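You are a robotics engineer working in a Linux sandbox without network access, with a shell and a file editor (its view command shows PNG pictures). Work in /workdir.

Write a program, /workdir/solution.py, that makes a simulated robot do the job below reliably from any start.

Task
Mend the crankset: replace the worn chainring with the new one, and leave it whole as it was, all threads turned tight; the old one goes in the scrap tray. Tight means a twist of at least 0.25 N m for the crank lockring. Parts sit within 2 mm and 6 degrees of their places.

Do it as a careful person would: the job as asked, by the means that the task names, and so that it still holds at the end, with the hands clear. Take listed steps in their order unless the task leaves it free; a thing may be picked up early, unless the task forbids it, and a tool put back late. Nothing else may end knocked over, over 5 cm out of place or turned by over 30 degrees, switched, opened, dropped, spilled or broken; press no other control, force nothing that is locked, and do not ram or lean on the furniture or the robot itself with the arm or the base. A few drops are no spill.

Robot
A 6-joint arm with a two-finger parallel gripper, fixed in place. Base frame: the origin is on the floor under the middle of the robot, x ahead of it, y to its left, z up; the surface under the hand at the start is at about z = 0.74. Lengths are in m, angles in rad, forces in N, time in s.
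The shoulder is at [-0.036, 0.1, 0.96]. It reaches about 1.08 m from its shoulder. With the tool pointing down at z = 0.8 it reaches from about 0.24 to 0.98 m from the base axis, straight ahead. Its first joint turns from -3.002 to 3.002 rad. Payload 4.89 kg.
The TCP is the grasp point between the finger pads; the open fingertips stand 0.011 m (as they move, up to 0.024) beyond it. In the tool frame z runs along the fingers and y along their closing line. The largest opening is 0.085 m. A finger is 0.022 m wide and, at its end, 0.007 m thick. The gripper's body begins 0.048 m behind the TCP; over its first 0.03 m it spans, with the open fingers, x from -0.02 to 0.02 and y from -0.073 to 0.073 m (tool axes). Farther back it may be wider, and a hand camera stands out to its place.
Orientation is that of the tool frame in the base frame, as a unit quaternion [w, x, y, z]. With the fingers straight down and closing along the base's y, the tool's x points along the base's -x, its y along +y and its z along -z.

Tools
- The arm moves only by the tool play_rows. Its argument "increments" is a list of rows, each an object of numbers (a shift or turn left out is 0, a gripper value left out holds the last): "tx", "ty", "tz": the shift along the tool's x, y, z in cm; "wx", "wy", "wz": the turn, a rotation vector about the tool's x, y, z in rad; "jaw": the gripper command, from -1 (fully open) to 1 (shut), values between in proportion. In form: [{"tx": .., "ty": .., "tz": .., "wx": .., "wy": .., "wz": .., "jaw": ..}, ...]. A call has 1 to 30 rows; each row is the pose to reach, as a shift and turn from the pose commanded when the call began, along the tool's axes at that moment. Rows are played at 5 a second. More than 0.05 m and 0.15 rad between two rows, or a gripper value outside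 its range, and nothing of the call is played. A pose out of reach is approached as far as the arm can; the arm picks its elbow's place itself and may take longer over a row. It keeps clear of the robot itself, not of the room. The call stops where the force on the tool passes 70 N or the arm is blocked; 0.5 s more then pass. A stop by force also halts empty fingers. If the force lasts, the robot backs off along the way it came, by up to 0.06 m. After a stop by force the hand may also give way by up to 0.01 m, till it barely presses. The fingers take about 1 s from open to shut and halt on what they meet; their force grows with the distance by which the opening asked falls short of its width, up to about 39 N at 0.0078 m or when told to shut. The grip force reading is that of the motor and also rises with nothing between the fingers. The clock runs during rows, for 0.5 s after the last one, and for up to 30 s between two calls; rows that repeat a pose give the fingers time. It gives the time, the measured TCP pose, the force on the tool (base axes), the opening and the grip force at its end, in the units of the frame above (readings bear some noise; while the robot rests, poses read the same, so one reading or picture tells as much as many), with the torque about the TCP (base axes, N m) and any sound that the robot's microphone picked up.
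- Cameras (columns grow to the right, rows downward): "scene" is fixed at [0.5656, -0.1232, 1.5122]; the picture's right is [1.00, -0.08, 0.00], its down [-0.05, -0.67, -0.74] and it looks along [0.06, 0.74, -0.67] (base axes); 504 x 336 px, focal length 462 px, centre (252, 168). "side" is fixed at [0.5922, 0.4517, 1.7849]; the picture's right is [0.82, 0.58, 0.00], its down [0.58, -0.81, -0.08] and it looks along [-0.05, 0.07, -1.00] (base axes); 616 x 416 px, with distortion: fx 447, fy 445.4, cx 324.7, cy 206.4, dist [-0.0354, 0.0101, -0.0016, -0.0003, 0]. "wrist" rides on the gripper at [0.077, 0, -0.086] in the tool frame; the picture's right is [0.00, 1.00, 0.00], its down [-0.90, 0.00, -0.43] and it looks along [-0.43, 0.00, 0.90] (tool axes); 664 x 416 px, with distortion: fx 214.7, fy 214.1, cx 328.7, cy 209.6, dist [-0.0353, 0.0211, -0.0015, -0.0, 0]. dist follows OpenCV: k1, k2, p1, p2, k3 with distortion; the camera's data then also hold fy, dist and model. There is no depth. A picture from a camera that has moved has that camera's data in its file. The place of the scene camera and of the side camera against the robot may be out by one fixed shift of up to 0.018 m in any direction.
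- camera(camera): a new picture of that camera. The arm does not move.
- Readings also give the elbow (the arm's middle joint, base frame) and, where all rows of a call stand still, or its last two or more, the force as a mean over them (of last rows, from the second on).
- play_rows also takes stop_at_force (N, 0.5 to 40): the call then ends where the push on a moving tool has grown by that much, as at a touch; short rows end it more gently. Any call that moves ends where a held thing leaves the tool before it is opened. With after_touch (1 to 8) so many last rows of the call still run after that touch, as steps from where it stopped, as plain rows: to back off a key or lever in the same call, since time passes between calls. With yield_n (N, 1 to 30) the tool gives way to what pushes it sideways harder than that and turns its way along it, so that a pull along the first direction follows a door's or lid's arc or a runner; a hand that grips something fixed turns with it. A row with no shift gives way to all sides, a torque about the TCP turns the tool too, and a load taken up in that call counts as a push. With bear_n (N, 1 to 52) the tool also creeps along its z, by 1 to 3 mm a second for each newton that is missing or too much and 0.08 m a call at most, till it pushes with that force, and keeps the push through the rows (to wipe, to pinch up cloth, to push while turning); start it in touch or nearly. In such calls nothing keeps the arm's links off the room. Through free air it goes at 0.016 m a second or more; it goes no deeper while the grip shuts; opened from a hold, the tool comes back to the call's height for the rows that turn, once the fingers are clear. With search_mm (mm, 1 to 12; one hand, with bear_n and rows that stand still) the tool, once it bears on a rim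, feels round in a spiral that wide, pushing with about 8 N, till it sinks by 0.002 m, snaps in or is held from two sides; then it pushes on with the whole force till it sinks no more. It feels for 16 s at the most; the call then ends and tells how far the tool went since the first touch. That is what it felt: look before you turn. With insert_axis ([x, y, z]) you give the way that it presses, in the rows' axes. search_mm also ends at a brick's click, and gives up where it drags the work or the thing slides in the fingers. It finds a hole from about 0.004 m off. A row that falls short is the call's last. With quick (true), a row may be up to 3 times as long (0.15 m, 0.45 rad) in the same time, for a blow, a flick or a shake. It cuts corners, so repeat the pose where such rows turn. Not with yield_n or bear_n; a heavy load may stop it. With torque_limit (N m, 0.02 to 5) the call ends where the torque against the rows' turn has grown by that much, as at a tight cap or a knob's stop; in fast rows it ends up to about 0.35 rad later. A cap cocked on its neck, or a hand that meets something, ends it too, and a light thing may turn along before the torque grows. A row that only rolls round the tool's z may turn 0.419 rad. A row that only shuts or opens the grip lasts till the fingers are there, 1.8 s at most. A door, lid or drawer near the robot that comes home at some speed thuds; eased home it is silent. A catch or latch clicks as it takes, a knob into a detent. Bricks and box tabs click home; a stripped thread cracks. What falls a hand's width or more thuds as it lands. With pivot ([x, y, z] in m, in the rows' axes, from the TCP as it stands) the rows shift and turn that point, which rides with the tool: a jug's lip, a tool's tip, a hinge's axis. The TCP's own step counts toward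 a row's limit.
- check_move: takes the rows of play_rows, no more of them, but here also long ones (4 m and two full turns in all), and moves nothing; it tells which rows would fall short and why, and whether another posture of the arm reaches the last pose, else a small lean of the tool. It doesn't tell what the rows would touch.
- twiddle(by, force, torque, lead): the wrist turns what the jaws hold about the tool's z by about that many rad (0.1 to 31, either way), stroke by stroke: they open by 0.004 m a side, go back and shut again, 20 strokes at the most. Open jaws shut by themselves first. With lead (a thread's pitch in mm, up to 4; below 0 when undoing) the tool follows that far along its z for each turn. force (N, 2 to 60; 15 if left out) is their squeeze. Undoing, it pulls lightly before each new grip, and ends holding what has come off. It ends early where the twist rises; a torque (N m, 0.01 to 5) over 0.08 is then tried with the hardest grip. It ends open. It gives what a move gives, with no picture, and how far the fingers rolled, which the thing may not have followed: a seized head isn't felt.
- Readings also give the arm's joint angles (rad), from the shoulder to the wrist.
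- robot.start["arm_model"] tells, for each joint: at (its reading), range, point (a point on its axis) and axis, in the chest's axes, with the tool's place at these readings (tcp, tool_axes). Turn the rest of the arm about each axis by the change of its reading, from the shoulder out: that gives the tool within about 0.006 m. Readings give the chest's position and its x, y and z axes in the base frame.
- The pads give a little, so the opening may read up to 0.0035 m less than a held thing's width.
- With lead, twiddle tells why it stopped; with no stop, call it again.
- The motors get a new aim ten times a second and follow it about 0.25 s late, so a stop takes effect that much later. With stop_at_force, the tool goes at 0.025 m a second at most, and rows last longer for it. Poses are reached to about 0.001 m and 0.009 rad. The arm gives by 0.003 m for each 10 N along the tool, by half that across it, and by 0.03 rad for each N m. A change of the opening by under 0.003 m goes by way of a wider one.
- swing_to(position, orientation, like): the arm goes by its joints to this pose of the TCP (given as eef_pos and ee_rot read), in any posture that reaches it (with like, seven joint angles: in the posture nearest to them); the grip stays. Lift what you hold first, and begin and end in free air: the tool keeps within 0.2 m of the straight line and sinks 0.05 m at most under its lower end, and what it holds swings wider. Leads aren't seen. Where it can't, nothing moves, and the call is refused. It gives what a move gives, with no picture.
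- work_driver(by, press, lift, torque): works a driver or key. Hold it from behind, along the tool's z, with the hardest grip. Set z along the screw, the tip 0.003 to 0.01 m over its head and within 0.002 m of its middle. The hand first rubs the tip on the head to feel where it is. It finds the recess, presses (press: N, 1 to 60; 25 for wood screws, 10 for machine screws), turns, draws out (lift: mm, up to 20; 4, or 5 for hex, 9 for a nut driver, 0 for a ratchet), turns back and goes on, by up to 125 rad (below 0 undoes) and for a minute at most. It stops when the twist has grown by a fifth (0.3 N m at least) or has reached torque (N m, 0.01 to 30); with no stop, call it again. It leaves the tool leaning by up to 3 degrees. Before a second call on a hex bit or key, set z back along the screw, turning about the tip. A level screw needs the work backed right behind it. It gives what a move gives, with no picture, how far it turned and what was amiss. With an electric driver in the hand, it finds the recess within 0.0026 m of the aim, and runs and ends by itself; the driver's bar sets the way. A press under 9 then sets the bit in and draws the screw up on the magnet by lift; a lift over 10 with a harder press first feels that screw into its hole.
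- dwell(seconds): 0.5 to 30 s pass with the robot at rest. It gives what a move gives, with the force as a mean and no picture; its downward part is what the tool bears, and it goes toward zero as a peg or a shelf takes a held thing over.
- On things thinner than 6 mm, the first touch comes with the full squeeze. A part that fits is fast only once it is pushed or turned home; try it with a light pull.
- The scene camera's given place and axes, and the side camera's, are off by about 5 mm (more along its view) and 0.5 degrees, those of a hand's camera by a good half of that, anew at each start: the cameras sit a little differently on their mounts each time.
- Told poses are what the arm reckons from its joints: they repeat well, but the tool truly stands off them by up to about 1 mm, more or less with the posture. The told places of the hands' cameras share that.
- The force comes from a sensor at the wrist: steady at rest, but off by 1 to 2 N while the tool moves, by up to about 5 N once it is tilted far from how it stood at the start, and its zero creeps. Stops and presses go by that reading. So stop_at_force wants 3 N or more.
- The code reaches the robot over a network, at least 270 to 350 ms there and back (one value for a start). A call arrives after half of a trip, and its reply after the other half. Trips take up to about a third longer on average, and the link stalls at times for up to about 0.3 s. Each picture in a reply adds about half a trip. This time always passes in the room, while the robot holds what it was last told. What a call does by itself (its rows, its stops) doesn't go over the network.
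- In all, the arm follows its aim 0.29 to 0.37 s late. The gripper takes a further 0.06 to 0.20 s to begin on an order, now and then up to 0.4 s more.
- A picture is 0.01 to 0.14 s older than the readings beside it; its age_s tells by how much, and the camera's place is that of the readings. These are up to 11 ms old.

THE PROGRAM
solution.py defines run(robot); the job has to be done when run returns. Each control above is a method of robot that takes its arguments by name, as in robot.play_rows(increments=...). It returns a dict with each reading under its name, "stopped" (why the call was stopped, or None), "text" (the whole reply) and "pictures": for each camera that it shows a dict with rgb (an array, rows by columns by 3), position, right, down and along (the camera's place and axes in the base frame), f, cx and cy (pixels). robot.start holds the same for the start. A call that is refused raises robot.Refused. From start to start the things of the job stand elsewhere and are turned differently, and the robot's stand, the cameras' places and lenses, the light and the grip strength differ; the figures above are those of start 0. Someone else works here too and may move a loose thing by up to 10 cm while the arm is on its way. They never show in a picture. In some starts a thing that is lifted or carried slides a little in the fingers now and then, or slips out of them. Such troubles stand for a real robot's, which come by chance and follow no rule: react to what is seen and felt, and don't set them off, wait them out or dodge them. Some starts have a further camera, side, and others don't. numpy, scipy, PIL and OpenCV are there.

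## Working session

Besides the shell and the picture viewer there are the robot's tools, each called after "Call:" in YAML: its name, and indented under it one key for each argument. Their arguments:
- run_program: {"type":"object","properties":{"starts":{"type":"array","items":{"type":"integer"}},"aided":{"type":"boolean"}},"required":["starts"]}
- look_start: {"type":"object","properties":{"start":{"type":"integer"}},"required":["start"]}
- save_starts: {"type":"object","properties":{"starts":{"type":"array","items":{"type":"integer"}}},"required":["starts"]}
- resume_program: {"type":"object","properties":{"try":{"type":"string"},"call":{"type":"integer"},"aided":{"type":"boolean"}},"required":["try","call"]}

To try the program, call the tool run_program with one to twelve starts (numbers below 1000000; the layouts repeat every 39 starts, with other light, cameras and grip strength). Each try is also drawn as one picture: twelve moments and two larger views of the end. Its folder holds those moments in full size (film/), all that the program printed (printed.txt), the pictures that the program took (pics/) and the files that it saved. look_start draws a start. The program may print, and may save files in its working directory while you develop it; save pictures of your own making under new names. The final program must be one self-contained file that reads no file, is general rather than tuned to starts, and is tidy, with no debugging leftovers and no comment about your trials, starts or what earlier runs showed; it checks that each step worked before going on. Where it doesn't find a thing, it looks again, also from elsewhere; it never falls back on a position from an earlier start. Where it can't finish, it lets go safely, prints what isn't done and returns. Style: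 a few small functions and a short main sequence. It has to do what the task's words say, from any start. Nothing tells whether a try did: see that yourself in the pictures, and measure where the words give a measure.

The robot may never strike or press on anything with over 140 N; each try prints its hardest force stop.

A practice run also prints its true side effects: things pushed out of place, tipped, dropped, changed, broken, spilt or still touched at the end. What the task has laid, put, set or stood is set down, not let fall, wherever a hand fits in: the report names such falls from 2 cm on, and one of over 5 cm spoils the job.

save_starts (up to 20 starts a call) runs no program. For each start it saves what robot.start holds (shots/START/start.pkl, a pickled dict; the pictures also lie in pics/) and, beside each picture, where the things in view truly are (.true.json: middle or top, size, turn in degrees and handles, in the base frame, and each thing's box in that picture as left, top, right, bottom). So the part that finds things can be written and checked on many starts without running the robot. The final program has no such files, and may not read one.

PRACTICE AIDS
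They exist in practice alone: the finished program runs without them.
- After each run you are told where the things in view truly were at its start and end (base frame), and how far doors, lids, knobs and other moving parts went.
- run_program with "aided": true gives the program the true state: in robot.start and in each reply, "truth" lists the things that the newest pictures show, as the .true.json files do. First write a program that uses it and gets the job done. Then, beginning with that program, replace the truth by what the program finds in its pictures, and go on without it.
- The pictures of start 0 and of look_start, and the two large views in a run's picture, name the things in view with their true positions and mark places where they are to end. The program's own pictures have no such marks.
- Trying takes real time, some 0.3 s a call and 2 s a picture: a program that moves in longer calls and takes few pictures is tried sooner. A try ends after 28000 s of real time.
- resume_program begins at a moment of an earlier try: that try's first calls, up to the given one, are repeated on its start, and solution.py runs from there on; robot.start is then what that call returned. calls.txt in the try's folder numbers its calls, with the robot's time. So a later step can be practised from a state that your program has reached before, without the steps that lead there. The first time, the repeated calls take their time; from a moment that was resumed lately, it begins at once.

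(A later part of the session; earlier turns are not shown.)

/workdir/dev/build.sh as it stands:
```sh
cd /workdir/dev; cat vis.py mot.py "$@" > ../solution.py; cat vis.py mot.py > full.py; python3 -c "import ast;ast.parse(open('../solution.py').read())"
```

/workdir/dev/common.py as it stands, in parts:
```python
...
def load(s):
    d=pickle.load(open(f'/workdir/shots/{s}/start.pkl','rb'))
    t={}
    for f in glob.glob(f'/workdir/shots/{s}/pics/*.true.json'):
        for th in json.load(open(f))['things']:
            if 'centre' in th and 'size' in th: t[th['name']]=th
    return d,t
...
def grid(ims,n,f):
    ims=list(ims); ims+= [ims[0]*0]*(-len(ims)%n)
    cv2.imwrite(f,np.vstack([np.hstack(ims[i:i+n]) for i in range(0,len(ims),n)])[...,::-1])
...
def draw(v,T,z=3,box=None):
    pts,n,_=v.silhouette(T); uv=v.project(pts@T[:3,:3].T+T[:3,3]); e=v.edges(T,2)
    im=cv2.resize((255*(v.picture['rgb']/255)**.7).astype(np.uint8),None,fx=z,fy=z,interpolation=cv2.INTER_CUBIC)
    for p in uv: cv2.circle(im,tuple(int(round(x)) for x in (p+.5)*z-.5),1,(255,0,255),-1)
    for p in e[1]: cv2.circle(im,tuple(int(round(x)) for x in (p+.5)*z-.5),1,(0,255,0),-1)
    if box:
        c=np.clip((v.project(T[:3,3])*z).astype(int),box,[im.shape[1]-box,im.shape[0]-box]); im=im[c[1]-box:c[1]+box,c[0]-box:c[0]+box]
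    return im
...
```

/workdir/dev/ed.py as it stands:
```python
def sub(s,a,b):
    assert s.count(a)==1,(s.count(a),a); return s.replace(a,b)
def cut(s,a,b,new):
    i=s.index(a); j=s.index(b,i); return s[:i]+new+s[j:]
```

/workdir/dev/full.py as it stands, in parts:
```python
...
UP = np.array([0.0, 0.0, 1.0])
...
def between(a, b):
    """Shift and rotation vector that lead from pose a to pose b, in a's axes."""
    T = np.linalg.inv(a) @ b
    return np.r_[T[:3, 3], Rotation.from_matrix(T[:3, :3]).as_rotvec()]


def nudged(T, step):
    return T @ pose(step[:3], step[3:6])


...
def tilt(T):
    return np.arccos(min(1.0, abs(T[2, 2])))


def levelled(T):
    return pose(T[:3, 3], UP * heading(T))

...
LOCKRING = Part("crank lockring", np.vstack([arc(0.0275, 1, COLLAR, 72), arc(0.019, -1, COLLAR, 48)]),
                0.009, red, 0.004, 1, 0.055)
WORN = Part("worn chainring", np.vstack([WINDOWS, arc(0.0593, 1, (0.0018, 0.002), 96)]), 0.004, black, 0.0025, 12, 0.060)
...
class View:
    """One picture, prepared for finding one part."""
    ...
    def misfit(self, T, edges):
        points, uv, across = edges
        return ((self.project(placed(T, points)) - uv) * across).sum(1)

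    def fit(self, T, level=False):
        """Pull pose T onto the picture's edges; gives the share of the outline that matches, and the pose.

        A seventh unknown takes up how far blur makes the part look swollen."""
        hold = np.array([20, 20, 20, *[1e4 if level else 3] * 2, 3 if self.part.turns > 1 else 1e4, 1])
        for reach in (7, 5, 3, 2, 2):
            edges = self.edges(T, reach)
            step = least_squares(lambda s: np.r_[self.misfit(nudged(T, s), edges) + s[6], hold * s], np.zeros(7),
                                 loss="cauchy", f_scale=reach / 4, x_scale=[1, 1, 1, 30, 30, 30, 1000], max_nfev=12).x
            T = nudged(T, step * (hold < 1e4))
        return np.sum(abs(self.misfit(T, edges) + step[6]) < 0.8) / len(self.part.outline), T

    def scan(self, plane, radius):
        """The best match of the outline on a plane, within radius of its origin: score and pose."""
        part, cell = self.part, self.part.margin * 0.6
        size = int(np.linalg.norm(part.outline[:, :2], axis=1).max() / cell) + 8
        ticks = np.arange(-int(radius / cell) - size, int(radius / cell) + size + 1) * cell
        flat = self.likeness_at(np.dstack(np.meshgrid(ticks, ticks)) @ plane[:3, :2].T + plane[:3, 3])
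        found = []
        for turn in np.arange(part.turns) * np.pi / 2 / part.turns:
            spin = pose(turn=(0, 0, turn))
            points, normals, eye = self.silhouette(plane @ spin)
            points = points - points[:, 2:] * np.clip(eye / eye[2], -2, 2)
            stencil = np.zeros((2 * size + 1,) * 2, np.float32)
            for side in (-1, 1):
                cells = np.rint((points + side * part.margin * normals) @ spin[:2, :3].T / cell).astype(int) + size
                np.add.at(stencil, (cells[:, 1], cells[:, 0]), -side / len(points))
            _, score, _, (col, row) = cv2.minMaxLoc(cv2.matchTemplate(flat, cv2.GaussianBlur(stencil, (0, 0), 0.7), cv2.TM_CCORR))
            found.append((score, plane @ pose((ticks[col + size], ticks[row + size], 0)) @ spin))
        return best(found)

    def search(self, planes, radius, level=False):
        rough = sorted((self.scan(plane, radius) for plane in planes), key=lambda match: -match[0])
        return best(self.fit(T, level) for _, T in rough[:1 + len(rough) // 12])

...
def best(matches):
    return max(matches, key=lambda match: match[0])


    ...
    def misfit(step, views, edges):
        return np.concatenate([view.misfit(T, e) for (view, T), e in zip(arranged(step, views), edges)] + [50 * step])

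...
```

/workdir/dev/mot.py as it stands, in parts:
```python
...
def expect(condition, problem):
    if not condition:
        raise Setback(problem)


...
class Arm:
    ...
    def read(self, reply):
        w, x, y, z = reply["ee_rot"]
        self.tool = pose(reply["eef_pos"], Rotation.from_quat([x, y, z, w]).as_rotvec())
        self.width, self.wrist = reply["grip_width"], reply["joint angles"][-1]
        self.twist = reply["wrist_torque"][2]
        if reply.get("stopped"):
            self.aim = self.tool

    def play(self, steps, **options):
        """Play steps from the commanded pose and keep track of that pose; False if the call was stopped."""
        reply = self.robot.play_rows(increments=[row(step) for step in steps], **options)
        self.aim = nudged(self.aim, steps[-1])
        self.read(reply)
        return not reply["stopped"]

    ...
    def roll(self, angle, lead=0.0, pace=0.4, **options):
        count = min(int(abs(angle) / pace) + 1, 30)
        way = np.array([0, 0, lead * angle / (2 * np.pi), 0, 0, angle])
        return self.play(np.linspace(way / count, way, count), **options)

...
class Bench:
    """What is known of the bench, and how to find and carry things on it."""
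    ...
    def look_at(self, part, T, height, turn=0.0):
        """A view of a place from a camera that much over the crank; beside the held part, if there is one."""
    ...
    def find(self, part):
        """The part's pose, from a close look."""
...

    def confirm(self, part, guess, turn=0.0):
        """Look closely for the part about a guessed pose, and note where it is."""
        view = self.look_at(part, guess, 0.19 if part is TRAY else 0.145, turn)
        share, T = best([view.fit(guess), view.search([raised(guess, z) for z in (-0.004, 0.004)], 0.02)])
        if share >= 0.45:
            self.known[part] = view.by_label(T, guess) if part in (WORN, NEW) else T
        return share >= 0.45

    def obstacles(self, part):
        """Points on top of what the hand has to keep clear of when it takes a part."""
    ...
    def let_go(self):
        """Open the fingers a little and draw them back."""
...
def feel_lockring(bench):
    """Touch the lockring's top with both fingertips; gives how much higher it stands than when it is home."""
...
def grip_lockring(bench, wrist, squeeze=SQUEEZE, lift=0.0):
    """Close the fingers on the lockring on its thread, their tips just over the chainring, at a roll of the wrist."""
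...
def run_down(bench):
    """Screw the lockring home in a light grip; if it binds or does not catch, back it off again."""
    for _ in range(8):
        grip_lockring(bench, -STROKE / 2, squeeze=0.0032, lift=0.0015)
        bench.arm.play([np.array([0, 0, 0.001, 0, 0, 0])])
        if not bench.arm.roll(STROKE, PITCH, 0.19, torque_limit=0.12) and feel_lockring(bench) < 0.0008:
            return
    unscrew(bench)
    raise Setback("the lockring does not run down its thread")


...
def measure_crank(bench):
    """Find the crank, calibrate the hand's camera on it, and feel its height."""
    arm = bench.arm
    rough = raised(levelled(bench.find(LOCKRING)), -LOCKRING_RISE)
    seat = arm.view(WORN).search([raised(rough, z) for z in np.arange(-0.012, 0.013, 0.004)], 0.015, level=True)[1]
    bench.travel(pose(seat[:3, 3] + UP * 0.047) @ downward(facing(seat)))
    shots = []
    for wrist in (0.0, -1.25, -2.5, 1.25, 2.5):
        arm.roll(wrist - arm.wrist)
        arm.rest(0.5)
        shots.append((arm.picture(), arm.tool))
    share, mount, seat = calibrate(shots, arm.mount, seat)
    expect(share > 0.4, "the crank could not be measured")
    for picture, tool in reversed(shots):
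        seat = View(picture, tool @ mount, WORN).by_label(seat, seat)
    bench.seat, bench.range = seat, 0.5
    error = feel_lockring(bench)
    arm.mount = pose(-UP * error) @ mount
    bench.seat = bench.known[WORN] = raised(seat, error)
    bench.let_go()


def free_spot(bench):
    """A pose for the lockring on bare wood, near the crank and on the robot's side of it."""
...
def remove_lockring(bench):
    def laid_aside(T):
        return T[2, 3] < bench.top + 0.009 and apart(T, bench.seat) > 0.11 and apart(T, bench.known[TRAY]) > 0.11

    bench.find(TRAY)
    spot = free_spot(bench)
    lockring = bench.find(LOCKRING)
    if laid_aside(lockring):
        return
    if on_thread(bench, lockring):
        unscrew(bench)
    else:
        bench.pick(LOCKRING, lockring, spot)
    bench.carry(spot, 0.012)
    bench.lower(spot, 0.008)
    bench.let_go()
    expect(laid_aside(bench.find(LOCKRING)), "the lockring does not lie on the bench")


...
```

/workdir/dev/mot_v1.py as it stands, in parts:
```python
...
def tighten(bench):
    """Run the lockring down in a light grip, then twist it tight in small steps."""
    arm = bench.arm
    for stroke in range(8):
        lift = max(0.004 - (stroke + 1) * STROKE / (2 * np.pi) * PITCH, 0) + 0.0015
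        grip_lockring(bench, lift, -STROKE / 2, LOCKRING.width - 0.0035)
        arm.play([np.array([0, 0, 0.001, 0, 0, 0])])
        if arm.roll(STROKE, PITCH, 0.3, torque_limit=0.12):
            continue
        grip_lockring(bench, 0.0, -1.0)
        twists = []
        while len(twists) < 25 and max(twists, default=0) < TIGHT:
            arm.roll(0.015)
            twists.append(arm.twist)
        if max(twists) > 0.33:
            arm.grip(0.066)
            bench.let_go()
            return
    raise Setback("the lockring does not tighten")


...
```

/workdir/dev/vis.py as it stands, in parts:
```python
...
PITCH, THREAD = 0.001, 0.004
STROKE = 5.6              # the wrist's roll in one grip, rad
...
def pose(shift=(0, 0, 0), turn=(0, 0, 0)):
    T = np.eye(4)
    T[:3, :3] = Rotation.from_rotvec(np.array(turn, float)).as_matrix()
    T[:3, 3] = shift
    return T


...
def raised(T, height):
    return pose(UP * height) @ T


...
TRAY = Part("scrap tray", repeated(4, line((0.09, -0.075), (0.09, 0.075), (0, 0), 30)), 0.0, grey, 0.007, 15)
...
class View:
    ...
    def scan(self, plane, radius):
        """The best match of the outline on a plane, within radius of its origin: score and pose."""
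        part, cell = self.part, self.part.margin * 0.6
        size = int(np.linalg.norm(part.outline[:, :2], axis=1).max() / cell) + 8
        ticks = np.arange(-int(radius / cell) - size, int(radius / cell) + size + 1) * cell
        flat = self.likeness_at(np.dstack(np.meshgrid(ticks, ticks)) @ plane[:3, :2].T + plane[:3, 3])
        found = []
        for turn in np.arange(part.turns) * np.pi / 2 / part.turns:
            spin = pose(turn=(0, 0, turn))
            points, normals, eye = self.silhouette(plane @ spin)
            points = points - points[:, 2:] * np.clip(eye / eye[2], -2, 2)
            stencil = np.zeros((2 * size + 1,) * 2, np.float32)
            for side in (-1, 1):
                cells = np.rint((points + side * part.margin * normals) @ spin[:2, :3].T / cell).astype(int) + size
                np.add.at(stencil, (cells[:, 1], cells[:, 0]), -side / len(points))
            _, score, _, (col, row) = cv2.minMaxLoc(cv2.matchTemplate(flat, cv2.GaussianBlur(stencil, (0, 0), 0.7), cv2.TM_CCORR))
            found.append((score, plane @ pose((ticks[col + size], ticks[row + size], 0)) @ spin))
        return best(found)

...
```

```bash
cd /workdir && grep -B15 "twist_tight" runs/019_start73/log.txt | cut -c1-130 | head -4
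cat > solution.py <<'E'
import numpy as np
def run(robot):
    def yaw():
        return [(t['yaw'], t['centre'][2]) for t in robot.camera(camera='wrist')['truth'] if 'lockring' in t['name']]
    print(yaw())
    for step, n in ((0.08, 12), (-0.08, 12)):
        for i in range(n):
            r = robot.play_rows(increments=[{"wz": step}])
            print(step, r["wrist_torque"][2], yaw(), len(r["text"].splitlines()), end="; ")
E
```

```text
 399.4    #236 8 {'tz': 2.32} -> [0.5447, 0.5869, 0.8238] F [-0.7, 0.2, -0.5] T 0.01 w 0.0651 0.0 j -0.499  
 400.9    #237 1 {} -> [0.5448, 0.5869, 0.8242] F [0.6, 0.3, -0.3] T -0.03 w 0.0549 27.0 j -0.499  
 402.1    #238 1 {'wz': 0.08} -> [0.5448, 0.5869, 0.8242] F [0.8, -0.2, 0.1] T 0.11 w 0.0549 27.0 j -0.428  
 403.3    #239 1 {'wz': 0.08} -> [0.5448, 0.5869, 0.8242] F [0.1, -0.6, -0.5] T 0.29 w 0.0549 26.9 j -0.344  
```

```bash
cd /workdir && cat solution.py | head -20
```

```text
import numpy as np
def run(robot):
    def yaw():
        return [(t['yaw'], t['centre'][2]) for t in robot.camera(camera='wrist')['truth'] if 'lockring' in t['name']]
    print(yaw())
    for step, n in ((0.08, 12), (-0.08, 12)):
        for i in range(n):
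            r = robot.play_rows(increments=[{"wz": step}])
            print(step, r["wrist_torque"][2], yaw(), len(r["text"].splitlines()), end="; ")
```

Call:
resume_program:
  try: "019_start73"
  call: 237
  aided: true

```text
start 73: the program ran to its end; ended at 444 s after 49 calls; force stops 0; side effects: cr lock is still touched; picture: runs/020_start73/film.png
truly, at the start (base frame, m): new chainring middle [0.81, 0.413, 0.789], turned -25.0 degrees; crank lockring middle [0.544, 0.587, 0.806], turned -45.0 degrees; worn chainring middle [0.544, 0.587, 0.8], turned -45.0 degrees; scrap tray top [0.396, 0.721, 0.744], turned -45.0 degrees
truly, at the end (base frame, m): new chainring middle [0.545, 0.587, 0.8], turned -45.0 degrees; crank lockring middle [0.544, 0.587, 0.807], turned -33.0 degrees; worn chainring middle [0.396, 0.721, 0.746], turned -29.0 degrees; scrap tray top [0.396, 0.721, 0.744], turned -45.0 degrees; scrap tray middle [0.396, 0.721, 0.755], turned -45.0 degrees; ring stand middle [0.81, 0.413, 0.767], turned -25.0 degrees
[(-50.0, 0.806)]
0.08 0.19 [(-54.0, 0.806)] 12; 0.08 0.21 [(-58.0, 0.806)] 12; 0.08 0.29 [(-61.0, 0.806)] 12; 0.08 0.37 [(-62.0, 0.806)] 12; 0.08 0.43 [(-65.0, 0.806)] 12; 0.08 0.48 [(-68.0, 0.806)] 12; 0.08 0.56 [(-71.0, 0.806)] 12; 0.08 0.45 [(-72.0, 0.806)] 12; 0.08 0.36 [(-72.0, 0.806)] 12; 0.08 0.55 [(-72.0, 0.806)] 12; 0.08 0.5 [(-73.0, 0.806)] 12; 0.08 0.31 [(-73.0, 0.806)] 12; -0.08 -0.48 [(-72.0, 0.806)] 12; -0.08 -0.31 [(-72.0, 0.806)] 12; -0.08 -0.48 [(-72.0, 0.806)] 12; -0.08 -0.51 [(-71.0, 0.806)] 12; -0.08 -0.36 [(-66.0, 0.806)] 12; -0.08 -0.34 [(-62.0, 0.806)] 12; -0.08 -0.15 [(-57.0, 0.806)] 12; -0.08 -0.16 [(-52.0, 0.806)] 12; -0.08 -0.09 [(-47.0, 0.806)] 12; -0.08 -0.06 [(-43.0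, 0.807)] 12; -0.08 -0.06 [(-38.0, 0.807)] 12; -0.08 -0.03 [(-33.0, 0.807)] 12;
```

```bash
cd /workdir/dev && python3 - <<'E'
from ed import *
s=open('vis.py').read()
s='''"""Replace a crankset's worn chainring.

The lockring is unscrewed and laid aside, the worn chainring goes into the scrap tray, the new one onto the
splines, and the lockring is screwed back on and tightened. Parts are located by fitting their outlines to
pictures; heights are confirmed by touch and tightness by the wrist's torque.
"""
'''+s
s=sub(s,"""            _, score, _, (col, row) = cv2.minMaxLoc(cv2.matchTemplate(flat, cv2.GaussianBlur(stencil, (0, 0), 0.7), cv2.TM_CCORR))
""","""            scores = cv2.matchTemplate(flat, cv2.GaussianBlur(stencil, (0, 0), 0.7), cv2.TM_CCORR)
            _, score, _, (col, row) = cv2.minMaxLoc(scores)
""")
open('vis.py','w').write(s)
s=open('mot.py').read()
s=sub(s,"""    bench.find(TRAY)
    spot = free_spot(bench)
""","""    spot = free_spot(bench)
    bench.find(TRAY)
""")
s=sub(s,"""    for _ in range(8):
        grip_lockring(bench, -STROKE / 2, squeeze=0.0032, lift=0.0015)
        bench.arm.play([np.array([0, 0, 0.001, 0, 0, 0])])
        if not bench.arm.roll(STROKE, PITCH, 0.19, torque_limit=0.12) and feel_lockring(bench) < 0.0008:
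            return
""","""    for stroke in range(8):
        grip_lockring(bench, -STROKE / 2, squeeze=0.0032, lift=0.0015)
        bench.arm.play([np.array([0, 0, 0.001, 0, 0, 0])])
        stopped = not bench.arm.roll(STROKE, PITCH, 0.19, torque_limit=0.12)
        overdue = stroke * STROKE > 2 * np.pi * THREAD / PITCH
        if (stopped or overdue) and feel_lockring(bench) < 0.0008:
            return
""")
s=sub(s,"""raised(seat, error)
    bench.let_go()
""","""raised(seat, error)
    expect(abs(feel_lockring(bench)) < 0.0006, "two touches of the crank do not agree")
    bench.let_go()
""")
open('mot.py','w').write(s)
E
cat > dbg2.py <<'E'

_f2 = Bench.find; _S['tray'] = 0
def _find2(self, part):
    T = _f2(self, part)
    if part is TRAY and 'floor' in [_sys._getframe(1).f_code.co_name] and not _S['tray']:
        _S['tray'] = 1
        T = self.known[TRAY] = pose(self.seat[:3, :3] @ [-0.03, -0.07, 0]) @ T
    return T
Bench.find = _find2
E
sh build.sh dbg.py dbg2.py
```

```text
(no output)
```

Call:
run_program:
  starts: [74,75,76,77,22,62]
  aided: true

```text
start 74: the program ran to its end; ended at 480 s after 290 calls; force stops 0; side effects: none; picture: runs/021_start74/film.png
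truly, at the start (base frame, m): new chainring middle [0.697, 0.417, 0.789], turned -35.0 degrees; crank lockring middle [0.474, 0.658, 0.806], turned -45.0 degrees; worn chainring middle [0.474, 0.658, 0.8], turned -45.0 degrees; scrap tray top [0.325, 0.792, 0.744], turned -45.0 degrees
truly, at the end (base frame, m): new chainring middle [0.474, 0.658, 0.8], turned -45.0 degrees; crank lockring middle [0.474, 0.658, 0.806], turned -49.0 degrees; worn chainring middle [0.325, 0.791, 0.746], turned -31.0 degrees; scrap tray top [0.325, 0.792, 0.744], turned -45.0 degrees; scrap tray middle [0.325, 0.792, 0.755], turned -45.0 degrees; ring stand middle [0.697, 0.417, 0.767], turned -35.0 degrees
(no side) The lockring is tightened to 0.46 N m.
The crankset is mended.

start 75: the program ran to its end; ended at 467 s after 274 calls; force stops 0; side effects: none; picture: runs/021_start75/film.png
truly, at the start (base frame, m): new chainring middle [0.671, 0.488, 0.789], turned -81.0 degrees; crank lockring middle [0.474, 0.728, 0.806], turned -45.0 degrees; worn chainring middle [0.474, 0.728, 0.8], turned -45.0 degrees; scrap tray top [0.325, 0.863, 0.744], turned -45.0 degrees; ring stand middle [0.671, 0.488, 0.767], turned -81.0 degrees
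truly, at the end (base frame, m): new chainring middle [0.474, 0.728, 0.8], turned -45.0 degrees; crank lockring middle [0.474, 0.728, 0.806], turned -57.0 degrees; worn chainring middle [0.326, 0.863, 0.746], turned -20.0 degrees; scrap tray top [0.325, 0.863, 0.744], turned -45.0 degrees; scrap tray middle [0.325, 0.863, 0.755], turned -45.0 degrees; ring stand middle [0.671, 0.488, 0.767], turned -81.0 degrees
The lockring is tightened to 0.53 N m.
The crankset is mended.

start 76: the program ran to its end; ended at 507 s after 290 calls; force stops 0; side effects: none; picture: runs/021_start76/film.png
truly, at the start (base frame, m): new chainring middle [0.833, 0.322, 0.789], turned -27.0 degrees; crank lockring middle [0.651, 0.622, 0.806], turned -45.0 degrees; worn chainring middle [0.651, 0.622, 0.8], turned -45.0 degrees; scrap tray top [0.502, 0.757, 0.744], turned -45.0 degrees
truly, at the end (base frame, m): new chainring middle [0.651, 0.623, 0.8], turned -45.0 degrees; crank lockring middle [0.651, 0.622, 0.806], turned -56.0 degrees; worn chainring middle [0.503, 0.753, 0.746], turned -33.0 degrees; scrap tray top [0.502, 0.757, 0.744], turned -45.0 degrees; scrap tray middle [0.502, 0.757, 0.755], turned -45.0 degrees; ring stand middle [0.833, 0.322, 0.767], turned -27.0 degrees
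(no side) The lockring is tightened to 0.49 N m.
The crankset is mended.

start 77: the program ran to its end; ended at 550 s after 357 calls; force stops 0; side effects: none; picture: runs/021_start77/film.png
truly, at the start (base frame, m): new chainring middle [0.802, 0.433, 0.789], turned -47.0 degrees; crank lockring middle [0.58, 0.622, 0.806], turned -45.0 degrees; worn chainring middle [0.58, 0.622, 0.8], turned -45.0 degrees; scrap tray top [0.431, 0.757, 0.744], turned -45.0 degrees
truly, at the end (base frame, m): new chainring middle [0.58, 0.622, 0.8], turned -45.0 degrees; crank lockring middle [0.468, 0.502, 0.744], turned -36.0 degrees; worn chainring middle [0.428, 0.755, 0.746], turned -37.0 degrees; scrap tray top [0.431, 0.757, 0.744], turned -45.0 degrees; scrap tray middle [0.431, 0.757, 0.755], turned -45.0 degrees; ring stand middle [0.802, 0.433, 0.767], turned -47.0 degrees
#209 Setback: the crank lockring is not in the fingers.
#226 Setback: the crank lockring is no longer there.
#242 Setback: the crank lockring is no longer there.
#258 Setback: the crank lockring is no longer there.
#274 Setback: the crank lockring is no longer there.
#290 Setback: the crank lockring is no longer there.
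#306 Setback: the crank lockring is no longer there.
#322 Setback: the crank lockring is no longer there.
#338 Setback: the crank lockring is no longer there.
#354 Setback: the crank lockring is no longer there.
Not done: reassemble crankset.

start 22: the program ran to its end; ended at 481 s after 297 calls; force stops 0; side effects: none; picture: runs/021_start22/film.png
truly, at the start (base frame, m): new chainring middle [0.896, 0.46, 0.789], turned -75.0 degrees; crank lockring middle [0.615, 0.658, 0.806], turned -45.0 degrees; worn chainring middle [0.615, 0.658, 0.8], turned -45.0 degrees; scrap tray top [0.467, 0.792, 0.744], turned -45.0 degrees; left catch middle [0.69, -0.181, 1.078], turned to 0.1 degrees (shut 0.0, open 70.0)
truly, at the end (base frame, m): new chainring middle [0.615, 0.657, 0.8], turned -45.0 degrees; crank lockring middle [0.615, 0.658, 0.806], turned -55.0 degrees; worn chainring middle [0.465, 0.792, 0.746], turned -22.0 degrees; scrap tray top [0.467, 0.792, 0.744], turned -45.0 degrees; scrap tray middle [0.467, 0.792, 0.755], turned -45.0 degrees; ring stand middle [0.896, 0.46, 0.767], turned -75.0 degrees
truly, parts that move: left catch turns from 0 (shut) to 70 (open) degrees: 0.1 at the start, 0.1 to 0.1 on the way, 0.1 at the end
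(no side) The lockring is tightened to 0.46 N m.
The crankset is mended.

start 62: the program ran to its end; ended at 473 s after 285 calls; force stops 0; side effects: none; picture: runs/021_start62/film.png
truly, at the start (base frame, m): new chainring middle [0.651, 0.429, 0.789], turned -51.0 degrees; crank lockring middle [0.473, 0.658, 0.806], turned -45.0 degrees; worn chainring middle [0.473, 0.658, 0.8], turned -45.0 degrees; scrap tray top [0.325, 0.792, 0.744], turned -45.0 degrees; ring stand middle [0.651, 0.429, 0.767], turned -51.0 degrees; scrap tray middle [0.325, 0.792, 0.755], turned -45.0 degrees
truly, at the end (base frame, m): new chainring middle [0.474, 0.658, 0.8], turned -45.0 degrees; crank lockring middle [0.473, 0.658, 0.806], turned -50.0 degrees; worn chainring middle [0.322, 0.79, 0.746], turned -30.0 degrees; scrap tray top [0.325, 0.792, 0.744], turned -45.0 degrees; scrap tray middle [0.325, 0.792, 0.755], turned -45.0 degrees; ring stand middle [0.651, 0.429, 0.767], turned -51.0 degrees
The lockring is tightened to 0.42 N m.
The crankset is mended.
```

```bash
cd /workdir && grep -v "search" runs/021_start77/log.txt | cut -c1-190 | awk '/fit_new_chainring/{n++} n>=1&&n<3' | head -48; cd dev; cat > t17.py <<'E'
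import pickle
from full import *; from common import draw, grid
np.set_printoptions(precision=1,suppress=True)
S=pickle.load(open('../runs/021_start77/shots.pkl','rb'))
ims=[]
idx=[i for i,s in enumerate(S) if 'pick' in s['by']][2:4]
for i in idx:
    for j in (i-1,i):
        s=S[j]; t=[t for t in s['truth'] if 'lockring' in t['name']][0]; T=pose(np.add(t['centre'],[0,0,.0005]))
        v=View(s['pic'],s['tool']@s['mount'],LOCKRING); sh,F=v.fit(T); print(j,t['centre'],sh,F[:3,3]*1000,np.degrees(F[:2,2]))
        ims.append(draw(v,T,2,170))
grid(ims,4,'/tmp/a.png')
E
python3 t17.py
```

```text
 297.1 fit_new_chainring () = None 
 300.2    #198 6 {'tx': 19.06, 'ty': -0.09, 'tz': -0.04} -> [0.4546, 0.4872, 0.86] F [0.0, 0.2, 1.0] T 0.04 w 0.0853 0.0 j -0.15  
 300.2    #199 shot 53 wrist
 300.2 confirm (crank lockring, <[467.8 501.5 746.4] h175.5 t[ 0.4 -0.3]>) = True TRUE [0.467, 0.501, 0.744] -35.0 0
 300.2 find (crank lockring) = <[467.5 501.4 746.6] h175.5 t[ 0.7 -0.5]> TRUE [0.467, 0.501, 0.744] -35.0 0
 300.2 on_thread (<[467.5 501.4 746.6] h175.5 t[ 0.7 -0.5]>) = False 
 300.2 choose_grasp  = <[-0.   0.  16.4] h51.5 t[ 0. -0.]> TRUE [0.467, 0.501, 0.744] -35.0 0
 303.0    #203 1 {'tx': -1.91, 'ty': 0.02, 'tz': 1.34} -> [0.4678, 0.5017, 0.8459] F [-0.5, -0.3, 0.7] T 0.03 w 0.0853 0.1 j -0.141  
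 304.6    #204 1 {'jaw': -0.53} -> [0.4678, 0.5016, 0.8463] F [-0.8, -0.2, 1.0] T 0.02 w 0.0653 0.0 j -0.141  
 308.1    #205 13 {'ty': 0.02, 'tz': 6.14} -> [0.4678, 0.5017, 0.7849] F [-0.3, 0.1, 1.3] T 0.04 w 0.0653 0.0 j -0.141  
 308.1    #206 shot 54 wrist
 311.2    #207 8 {'tx': 0.03, 'tz': 2.31} -> [0.4675, 0.5012, 0.7619] F [-0.8, -0.4, 0.0] T 0.03 w 0.0653 0.1 j -0.138  
 312.9    #208 1 {} -> [0.4675, 0.5009, 0.7619] F [-1.0, -0.3, 1.2] T 0.03 w 0.0544 35.9 j -0.138  
 312.9 pick  = None hold <[-0.2  0.2 16.4] h51.3 t[0.1 0. ]> <[467.5 501.1 745.5] h175.5 t[-0. -0.]> TRUE [0.467, 0.501, 0.744] -35.0 0
 318.3    #209 22 {'tz': -8.5} -> [0.4673, 0.5011, 0.8466] F [-0.9, 0.2, -0.2] T 0.0 w 0.0432 0.1 j -0.136  
 318.3 SETBACK #209 the crank lockring is not in the fingers
 320.1    #210 1 {} -> [0.4672, 0.501, 0.8465] F [-0.7, 0.2, -0.1] T 0.0 w 0.0432 0.1 j -0.136  
 321.7    #211 1 {'jaw': -0.53} -> [0.4672, 0.501, 0.8465] F [-0.7, 0.2, -0.4] T 0.0 w 0.0653 0.0 j -0.136  
 322.8    #212 1 {} -> [0.4672, 0.501, 0.8465] F [-0.6, 0.4, -0.1] T 0.0 w 0.0653 0.1 j -0.136  
 324.4    #213 1 {'jaw': -1.0} -> [0.4672, 0.501, 0.8465] F [-0.8, 0.2, -0.3] T 0.0 w 0.0853 0.1 j -0.136  
 326.7    #215 5 {'tx': -17.21, 'ty': 0.07, 'tz': -1.31} -> [0.5844, 0.6269, 0.8598] F [-1.0, 0.1, 1.2] T 0.0 w 0.0853 0.0 j -0.106  
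 326.7    #216 shot 55 wrist
 326.7 confirm (new chainring, <[580.  622.1 800.7] h-45.0 t[0.2 0.2]>) = True TRUE [0.58, 0.622, 0.8] -45.0 0
 326.7 find (new chainring) = <[580.2 622.5 800.4] h-44.9 t[0.3 0.4]> TRUE [0.58, 0.622, 0.8] -45.0 0
 326.7 on_splines (<[580.2 622.5 800.4] h-44.9 t[0.3 0.4]>) = True 
 326.7 fit_new_chainring () = None 
 329.6    #218 5 {'tx': 15.1, 'ty': -0.04, 'tz': 0.07} -> [0.4824, 0.5166, 0.8595] F [-0.2, 0.0, 0.9] T 0.0 w 0.0853 0.0 j -0.141  
 329.6    #219 shot 56 wrist
 329.6 confirm (crank lockring, <[467.2 501.3 830.1] h175.5 t[-0.1 -0.2]>) = True TRUE [0.468, 0.502, 0.744] -36.0 0
 329.6 find (crank lockring) = <[467.4 501.6 746. ] h175.4 t[-20.3 -21. ]> TRUE [0.468, 0.502, 0.744] -36.0 0
 329.6 on_thread (<[467.4 501.6 746. ] h175.4 t[-20.3 -21. ]>) = False 
 329.6 choose_grasp  = <[-0.   0.  16.4] h51.6 t[ 0. -0.]> TRUE [0.468, 0.502, 0.744] -36.0 0
 333.2    #223 5 {'tx': 8.1, 'ty': 0.19, 'tz': 1.27, 'wx': 0.03, 'wy': -0.53, 'wz': -0.07} -> [0.4253, 0.4582, 0.8469] F [0.4, 0.8, 0.6] T 0.02 w 0.0853 0.0 j -0.246  
 334.7    #224 1 {'jaw': -0.53} -> [0.425, 0.4587, 0.8464] F [0.5, 0.1, 0.5] T 0.05 w 0.0653 0.0 j -0.244  
 338.9    #225 16 {'tz': 7.89} -> [0.4537, 0.4871, 0.7788] F [-0.2, 0.6, 0.9] T 0.02 w 0.0653 0.1 j -0.234  
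 338.9    #226 shot 57 wrist
 338.9 SETBACK #226 the crank lockring is no longer there
 341.3    #227 1 {} -> [0.4536, 0.487, 0.7789] F [-0.4, 0.7, 1.0] T 0.01 w 0.0653 0.1 j -0.234  
 345.4    #228 16 {'tz': -7.89} -> [0.4256, 0.4584, 0.8464] F [0.4, 0.6, -0.1] T 0.03 w 0.0653 0.1 j -0.246  
 347.0    #229 1 {'jaw': -1.0} -> [0.4256, 0.4584, 0.8464] F [0.3, 1.0, 0.1] T 0.0 w 0.0853 0.2 j -0.246  
 349.7    #231 7 {'tx': -20.55, 'ty': -1.65, 'tz': 10.73, 'wx': -0.03, 'wy': 0.54, 'wz': 0.08} -> [0.585, 0.6268, 0.8596] F [-0.4, 0.1, 0.8] T 0.02 w 0.0853 0.0 j -0.113  
 349.7    #232 shot 58 wrist
 349.7 confirm (new chainring, <[580.2 622.5 800.4] h-44.9 t[0.3 0.4]>) = True TRUE [0.58, 0.622, 0.8] -45.0 0
 349.7 find (new chainring) = <[580.1 621.9 800.8] h-44.9 t[0.4 0.3]> TRUE [0.58, 0.622, 0.8] -45.0 0
 349.7 on_splines (<[580.1 621.9 800.8] h-44.9 t[0.4 0.3]>) = True 
53 [0.467, 0.501, 0.744] 0.9916666666666667 [467.6 501.5 746.3] [ 0.6 -0.5]
54 [0.467, 0.501, 0.744] 0.9666666666666667 [467.4 501.1 745.7] [0.3 0.1]
56 [0.468, 0.502, 0.744] 0.975 [467.7 501.7 748. ] [3.  1.6]
57 [0.468, 0.502, 0.744] 0.9166666666666666 [467.6 501.8 744.8] [-0.6 -0.7]
```

View /tmp/a.png

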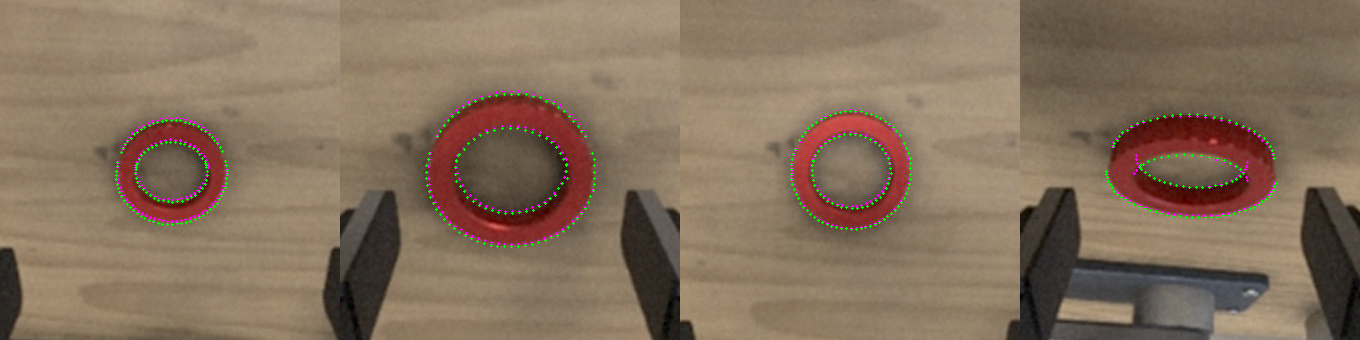

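```bash
cd /workdir/dev && python3 - <<'E'
from ed import *
s=open('vis.py').read()
s=cut(s,"    def fit(self, T, level=False):","    def scan(",'''    def fit(self, T, level=False, others=()):
        """Pull pose T onto the edges of this view and of others; gives the share of the outline that matches, and the pose.

        A seventh unknown takes up how far blur makes the part look swollen."""
        def misfits(step):
            return [view.misfit(nudged(T, step), found) + step[6] for view, found in edges]

        hold = np.array([20, 20, 20, *[1e4 if level else 3] * 2, 3 if self.part.turns > 1 else 1e4, 1])
        for reach in (7, 5, 3, 2, 2):
            edges = [(view, view.edges(T, reach)) for view in (self, *others)]
            step = least_squares(lambda s: np.concatenate([*misfits(s), hold * s]), np.zeros(7),
                                 loss="cauchy", f_scale=reach / 4, x_scale=[1, 1, 1, 30, 30, 30, 1000], max_nfev=12).x
            matched = min(np.sum(abs(misfit) < 0.8) for misfit in misfits(step))
            T = nudged(T, step * (hold < 1e4))
        return matched / len(self.part.outline), T

    def mirrored(self, T):
        """The other tilt in which a flat part looks nearly the same from here."""
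        eye = between(T, self.camera)[:3]
        axis = np.cross(UP, eye)
        return T @ pose(turn=2 * np.arctan2(np.linalg.norm(axis), eye[2]) * axis / np.linalg.norm(axis))

''')
open('vis.py','w').write(s)
s=open('mot.py').read()
s=cut(s,"    def confirm(self, part, guess","        if share >= 0.45:",'''    def confirm(self, part, guess, turn=0.0):
        """Look closely for the part about a guessed pose and note where it is; from two sides if it is tilted or has moved."""
        height = 0.19 if part is TRAY else 0.145
        view = self.look_at(part, guess, height, turn)
        share, T = best([view.fit(guess), view.search([raised(levelled(guess), z) for z in (-0.004, 0.004)], 0.02)])
        if share >= 0.45 and (tilt(T) > 0.07 or np.linalg.norm(between(guess, T)[:3]) > 0.02):
            other = self.look_at(part, T, height, turn + (-1.0 if turn > 0 else 1.0))
            share, T = best(view.fit(Q, others=[other]) for Q in (T, view.mirrored(T), levelled(T)))
''')
open('mot.py','w').write(s)
E
sh build.sh dbg.py; cat > t18.py <<'E'
import pickle, glob
from full import *
np.set_printoptions(precision=1,suppress=True,linewidth=200)
S=pickle.load(open('../runs/021_start77/shots.pkl','rb'))
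V=lambda s,P,m=None:View(s['pic'],s['tool']@(s['mount'] if m is None else m),P)
v=V(S[56],LOCKRING); T=v.fit(v.mirrored(pose((.468,.502,.746))))[1]; print(np.degrees(T[:2,2]))
for j in (53,57):
    for Q in (T,v.mirrored(T),levelled(T)):
        sh,F=v.fit(Q,others=[V(S[j],LOCKRING)]); print(j,'%.2f'%sh,F[:3,3]*1000,np.degrees(F[:2,2]))
R={}
for f in sorted(glob.glob('../runs/019_start*/shots.pkl')):
    S=pickle.load(open(f,'rb')); m=S[-1]['mount']; seat=S[-1]['seat']
    c=[s for s in S if s['by'][0]=='measure_crank']
    for P,h in ((LOCKRING,.0065),(WORN,0)):
        for j in (1,3):
            v=V(c[0],P,m); T=v.fit(raised(seat,h))[1]
            for n,Q in (('true',T),('mirror',v.mirrored(T))):
                sh,F=v.fit(Q,others=[V(c[j],P,m)]); d=between(raised(seat,h),F)
                R.setdefault((P.name,n),[]).append([sh*100,*d[:3]*1000,np.degrees(tilt(F))])
for k,r in R.items(): print(k,np.min(r,0),np.max(r,0))
E
python3 t18.py; grep -v "search\|shot" ../runs/021_start74/log.txt | cut -c1-170 | awk '/find \(worn/{n++} n==1' | tail -22
```

```text
[-20.2 -21.8]
53 0.96 [468.1 502.1 744.8] [-0.1 -1.2]
53 0.96 [468.1 502.1 744.9] [-0.1 -1.2]
53 0.93 [468.1 502.1 744.9] [-0.3 -1. ]
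57 0.92 [468.1 502.4 744.4] [-0.7 -0.9]
57 0.92 [468.1 502.4 744.4] [-0.8 -0.8]
57 0.92 [468.1 502.4 744.4] [-0.8 -0.9]
('crank lockring', 'true') [71.7 -0.1 -0.3  0.7  0. ] [80.8  0.1  0.   1.7  1.3]
('crank lockring', 'mirror') [ 7.5 -0.2 -1.2 -0.4 49.4] [15.8  0.1 -0.2  1.2 53.1]
('worn chainring', 'true') [63.9 -0.1 -0.1 -0.2  0. ] [74.3  0.1  0.1  0.2  0.3]
('worn chainring', 'mirror') [ 7.8 -1.3 -2.5 -8.  52.1] [13.9  0.6  1.5  6.1 60.8]
 216.7 see_hold () = None hold <[-0.1  0.  13.7] h-85.2 t[ 0.4 -0.1]> <[325.7 787.3 832.7] h-27.2 t[-0.1  0.1]> TRUE [0.326, 0.787, 0.833] -27.0 0
 220.2    #140 9 {'tx': -0.09, 'ty': 0.02, 'tz': 4.37} -> [0.3265, 0.7879, 0.8026] F [-0.4, -0.4, -0.2] T 0.0 w 0.0595 21.0 j -0.096  
 220.2 see_hold () = None hold <[-0.1  0.  13.7] h-85.3 t[ 0.3 -0. ]> <[326.5 787.8 788.9] h-27.2 t[-0.1  0.3]> TRUE [0.326, 0.788, 0.789] -27.0 0
 224.6    #144 9 {'tx': 0.04, 'tz': -4.46} -> [0.3259, 0.7881, 0.8475] F [-0.2, -0.1, -1.1] T -0.01 w 0.0595 20.7 j -0.096  
 227.8    #145 11 {'tx': 15.91, 'ty': -13.02, 'tz': -5.64} -> [0.3859, 0.592, 0.9053] F [-0.2, -0.4, -0.6] T 0.0 w 0.0592 20.5 j -0.311  
 227.8 confirm (scrap tray, <[325.9 787.9 774.9] h45.2 t[-0.3  0.2]>) = True hold <[-0.1  0.  13.7] h-85.3 t[ 0.3 -0. ]> <[385.9 592.1 891.6] h-27.2 t[-0.  -0.3]> TRUE [0
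 227.8 find (scrap tray) = <[325.4 790.9 772.8] h45.6 t[ 0.4 -1.1]> hold <[-0.1  0.  13.7] h-85.3 t[ 0.3 -0. ]> <[385.9 592.1 891.6] h-27.2 t[-0.  -0.3]> TRUE [0.325, 0.7
 229.6    #147 1 {} -> [0.3857, 0.592, 0.9049] F [0.1, -0.5, -0.7] T -0.01 w 0.0592 20.0 j -0.311  
 229.6 see_hold () = None hold <[ 0.1  0.  13.8] h-81.8 t[ 0.3 -0. ]> <[385.7 591.9 891.1] h-30.7 t[-0.2 -0.2]> TRUE [0.386, 0.592, 0.891] -31.0 0
 233.5    #149 11 {'tx': -16.11, 'ty': 13.18, 'tz': 5.79} -> [0.3255, 0.7913, 0.8474] F [0.1, -0.2, -0.3] T -0.01 w 0.0592 20.8 j -0.094  
 233.5 see_hold () = None hold <[ 0.1  0.  13.8] h-81.8 t[ 0.4 -0.1]> <[325.5 791.2 833.6] h-30.6 t[-0.1 -0.3]> TRUE [0.326, 0.791, 0.834] -31.0 0
 237.3    #151 10 {'tz': 4.68} -> [0.3253, 0.7909, 0.8004] F [0.3, -0.2, -0.3] T 0.01 w 0.0592 20.9 j -0.094  
 237.3 see_hold () = None hold <[ 0.1 -0.  13.8] h-81.8 t[0.2 0. ]> <[325.2 790.7 786.6] h-30.6 t[0.3 0.3]> TRUE [0.325, 0.791, 0.787] -31.0 1
 240.8    #154 6 {'tx': -0.02, 'tz': 2.19} -> [0.3254, 0.7907, 0.7786] F [0.2, -0.3, 0.2] T 0.0 w 0.0592 20.8 j -0.094  
 245.5    #155 19 {'tx': -0.02, 'tz': 1.9} -> [0.3257, 0.791, 0.7631] F [-0.4, -0.3, 0.8] T 0.03 w 0.0592 21.3 j -0.094 in row 19: the force on the tool changed by as muc
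 245.5 see_hold () = None hold <[ 0. -0. 14.] h-81.8 t[ 0.4 -0.1]> <[325.7 791.  749.1] h-30.6 t[-0.  -0.3]> TRUE [0.326, 0.791, 0.749] -31.0 0
 245.5 lower  = 0.0003 hold <[ 0. -0. 14.] h-81.8 t[ 0.4 -0.1]> <[325.7 791.  749.1] h-30.6 t[-0.  -0.3]> TRUE [0.326, 0.791, 0.749] -31.0 0
 247.9    #157 1 {'jaw': -0.65} -> [0.3257, 0.791, 0.7632] F [-0.3, -0.3, 0.3] T 0.01 w 0.0705 0.1 j -0.094  
 252.3    #158 17 {'tz': -8.39} -> [0.326, 0.7914, 0.8465] F [-0.1, -0.2, 0.1] T 0.0 w 0.0705 0.0 j -0.094  
 253.8    #159 1 {'jaw': -1.0} -> [0.326, 0.7913, 0.8468] F [-0.2, -0.2, 0.1] T 0.01 w 0.0852 0.0 j -0.094  
 255.3    #161 1 {'tx': 1.94, 'ty': -0.02, 'tz': -1.37} -> [0.3188, 0.7734, 0.8606] F [0.4, -0.2, -0.1] T 0.0 w 0.0852 0.1 j -0.098  
 255.3 confirm (worn chainring, <[325.7 791.  749.1] h-30.6 t[-0.  -0.3]>) = True TRUE [0.325, 0.791, 0.746] -31.0 0
```

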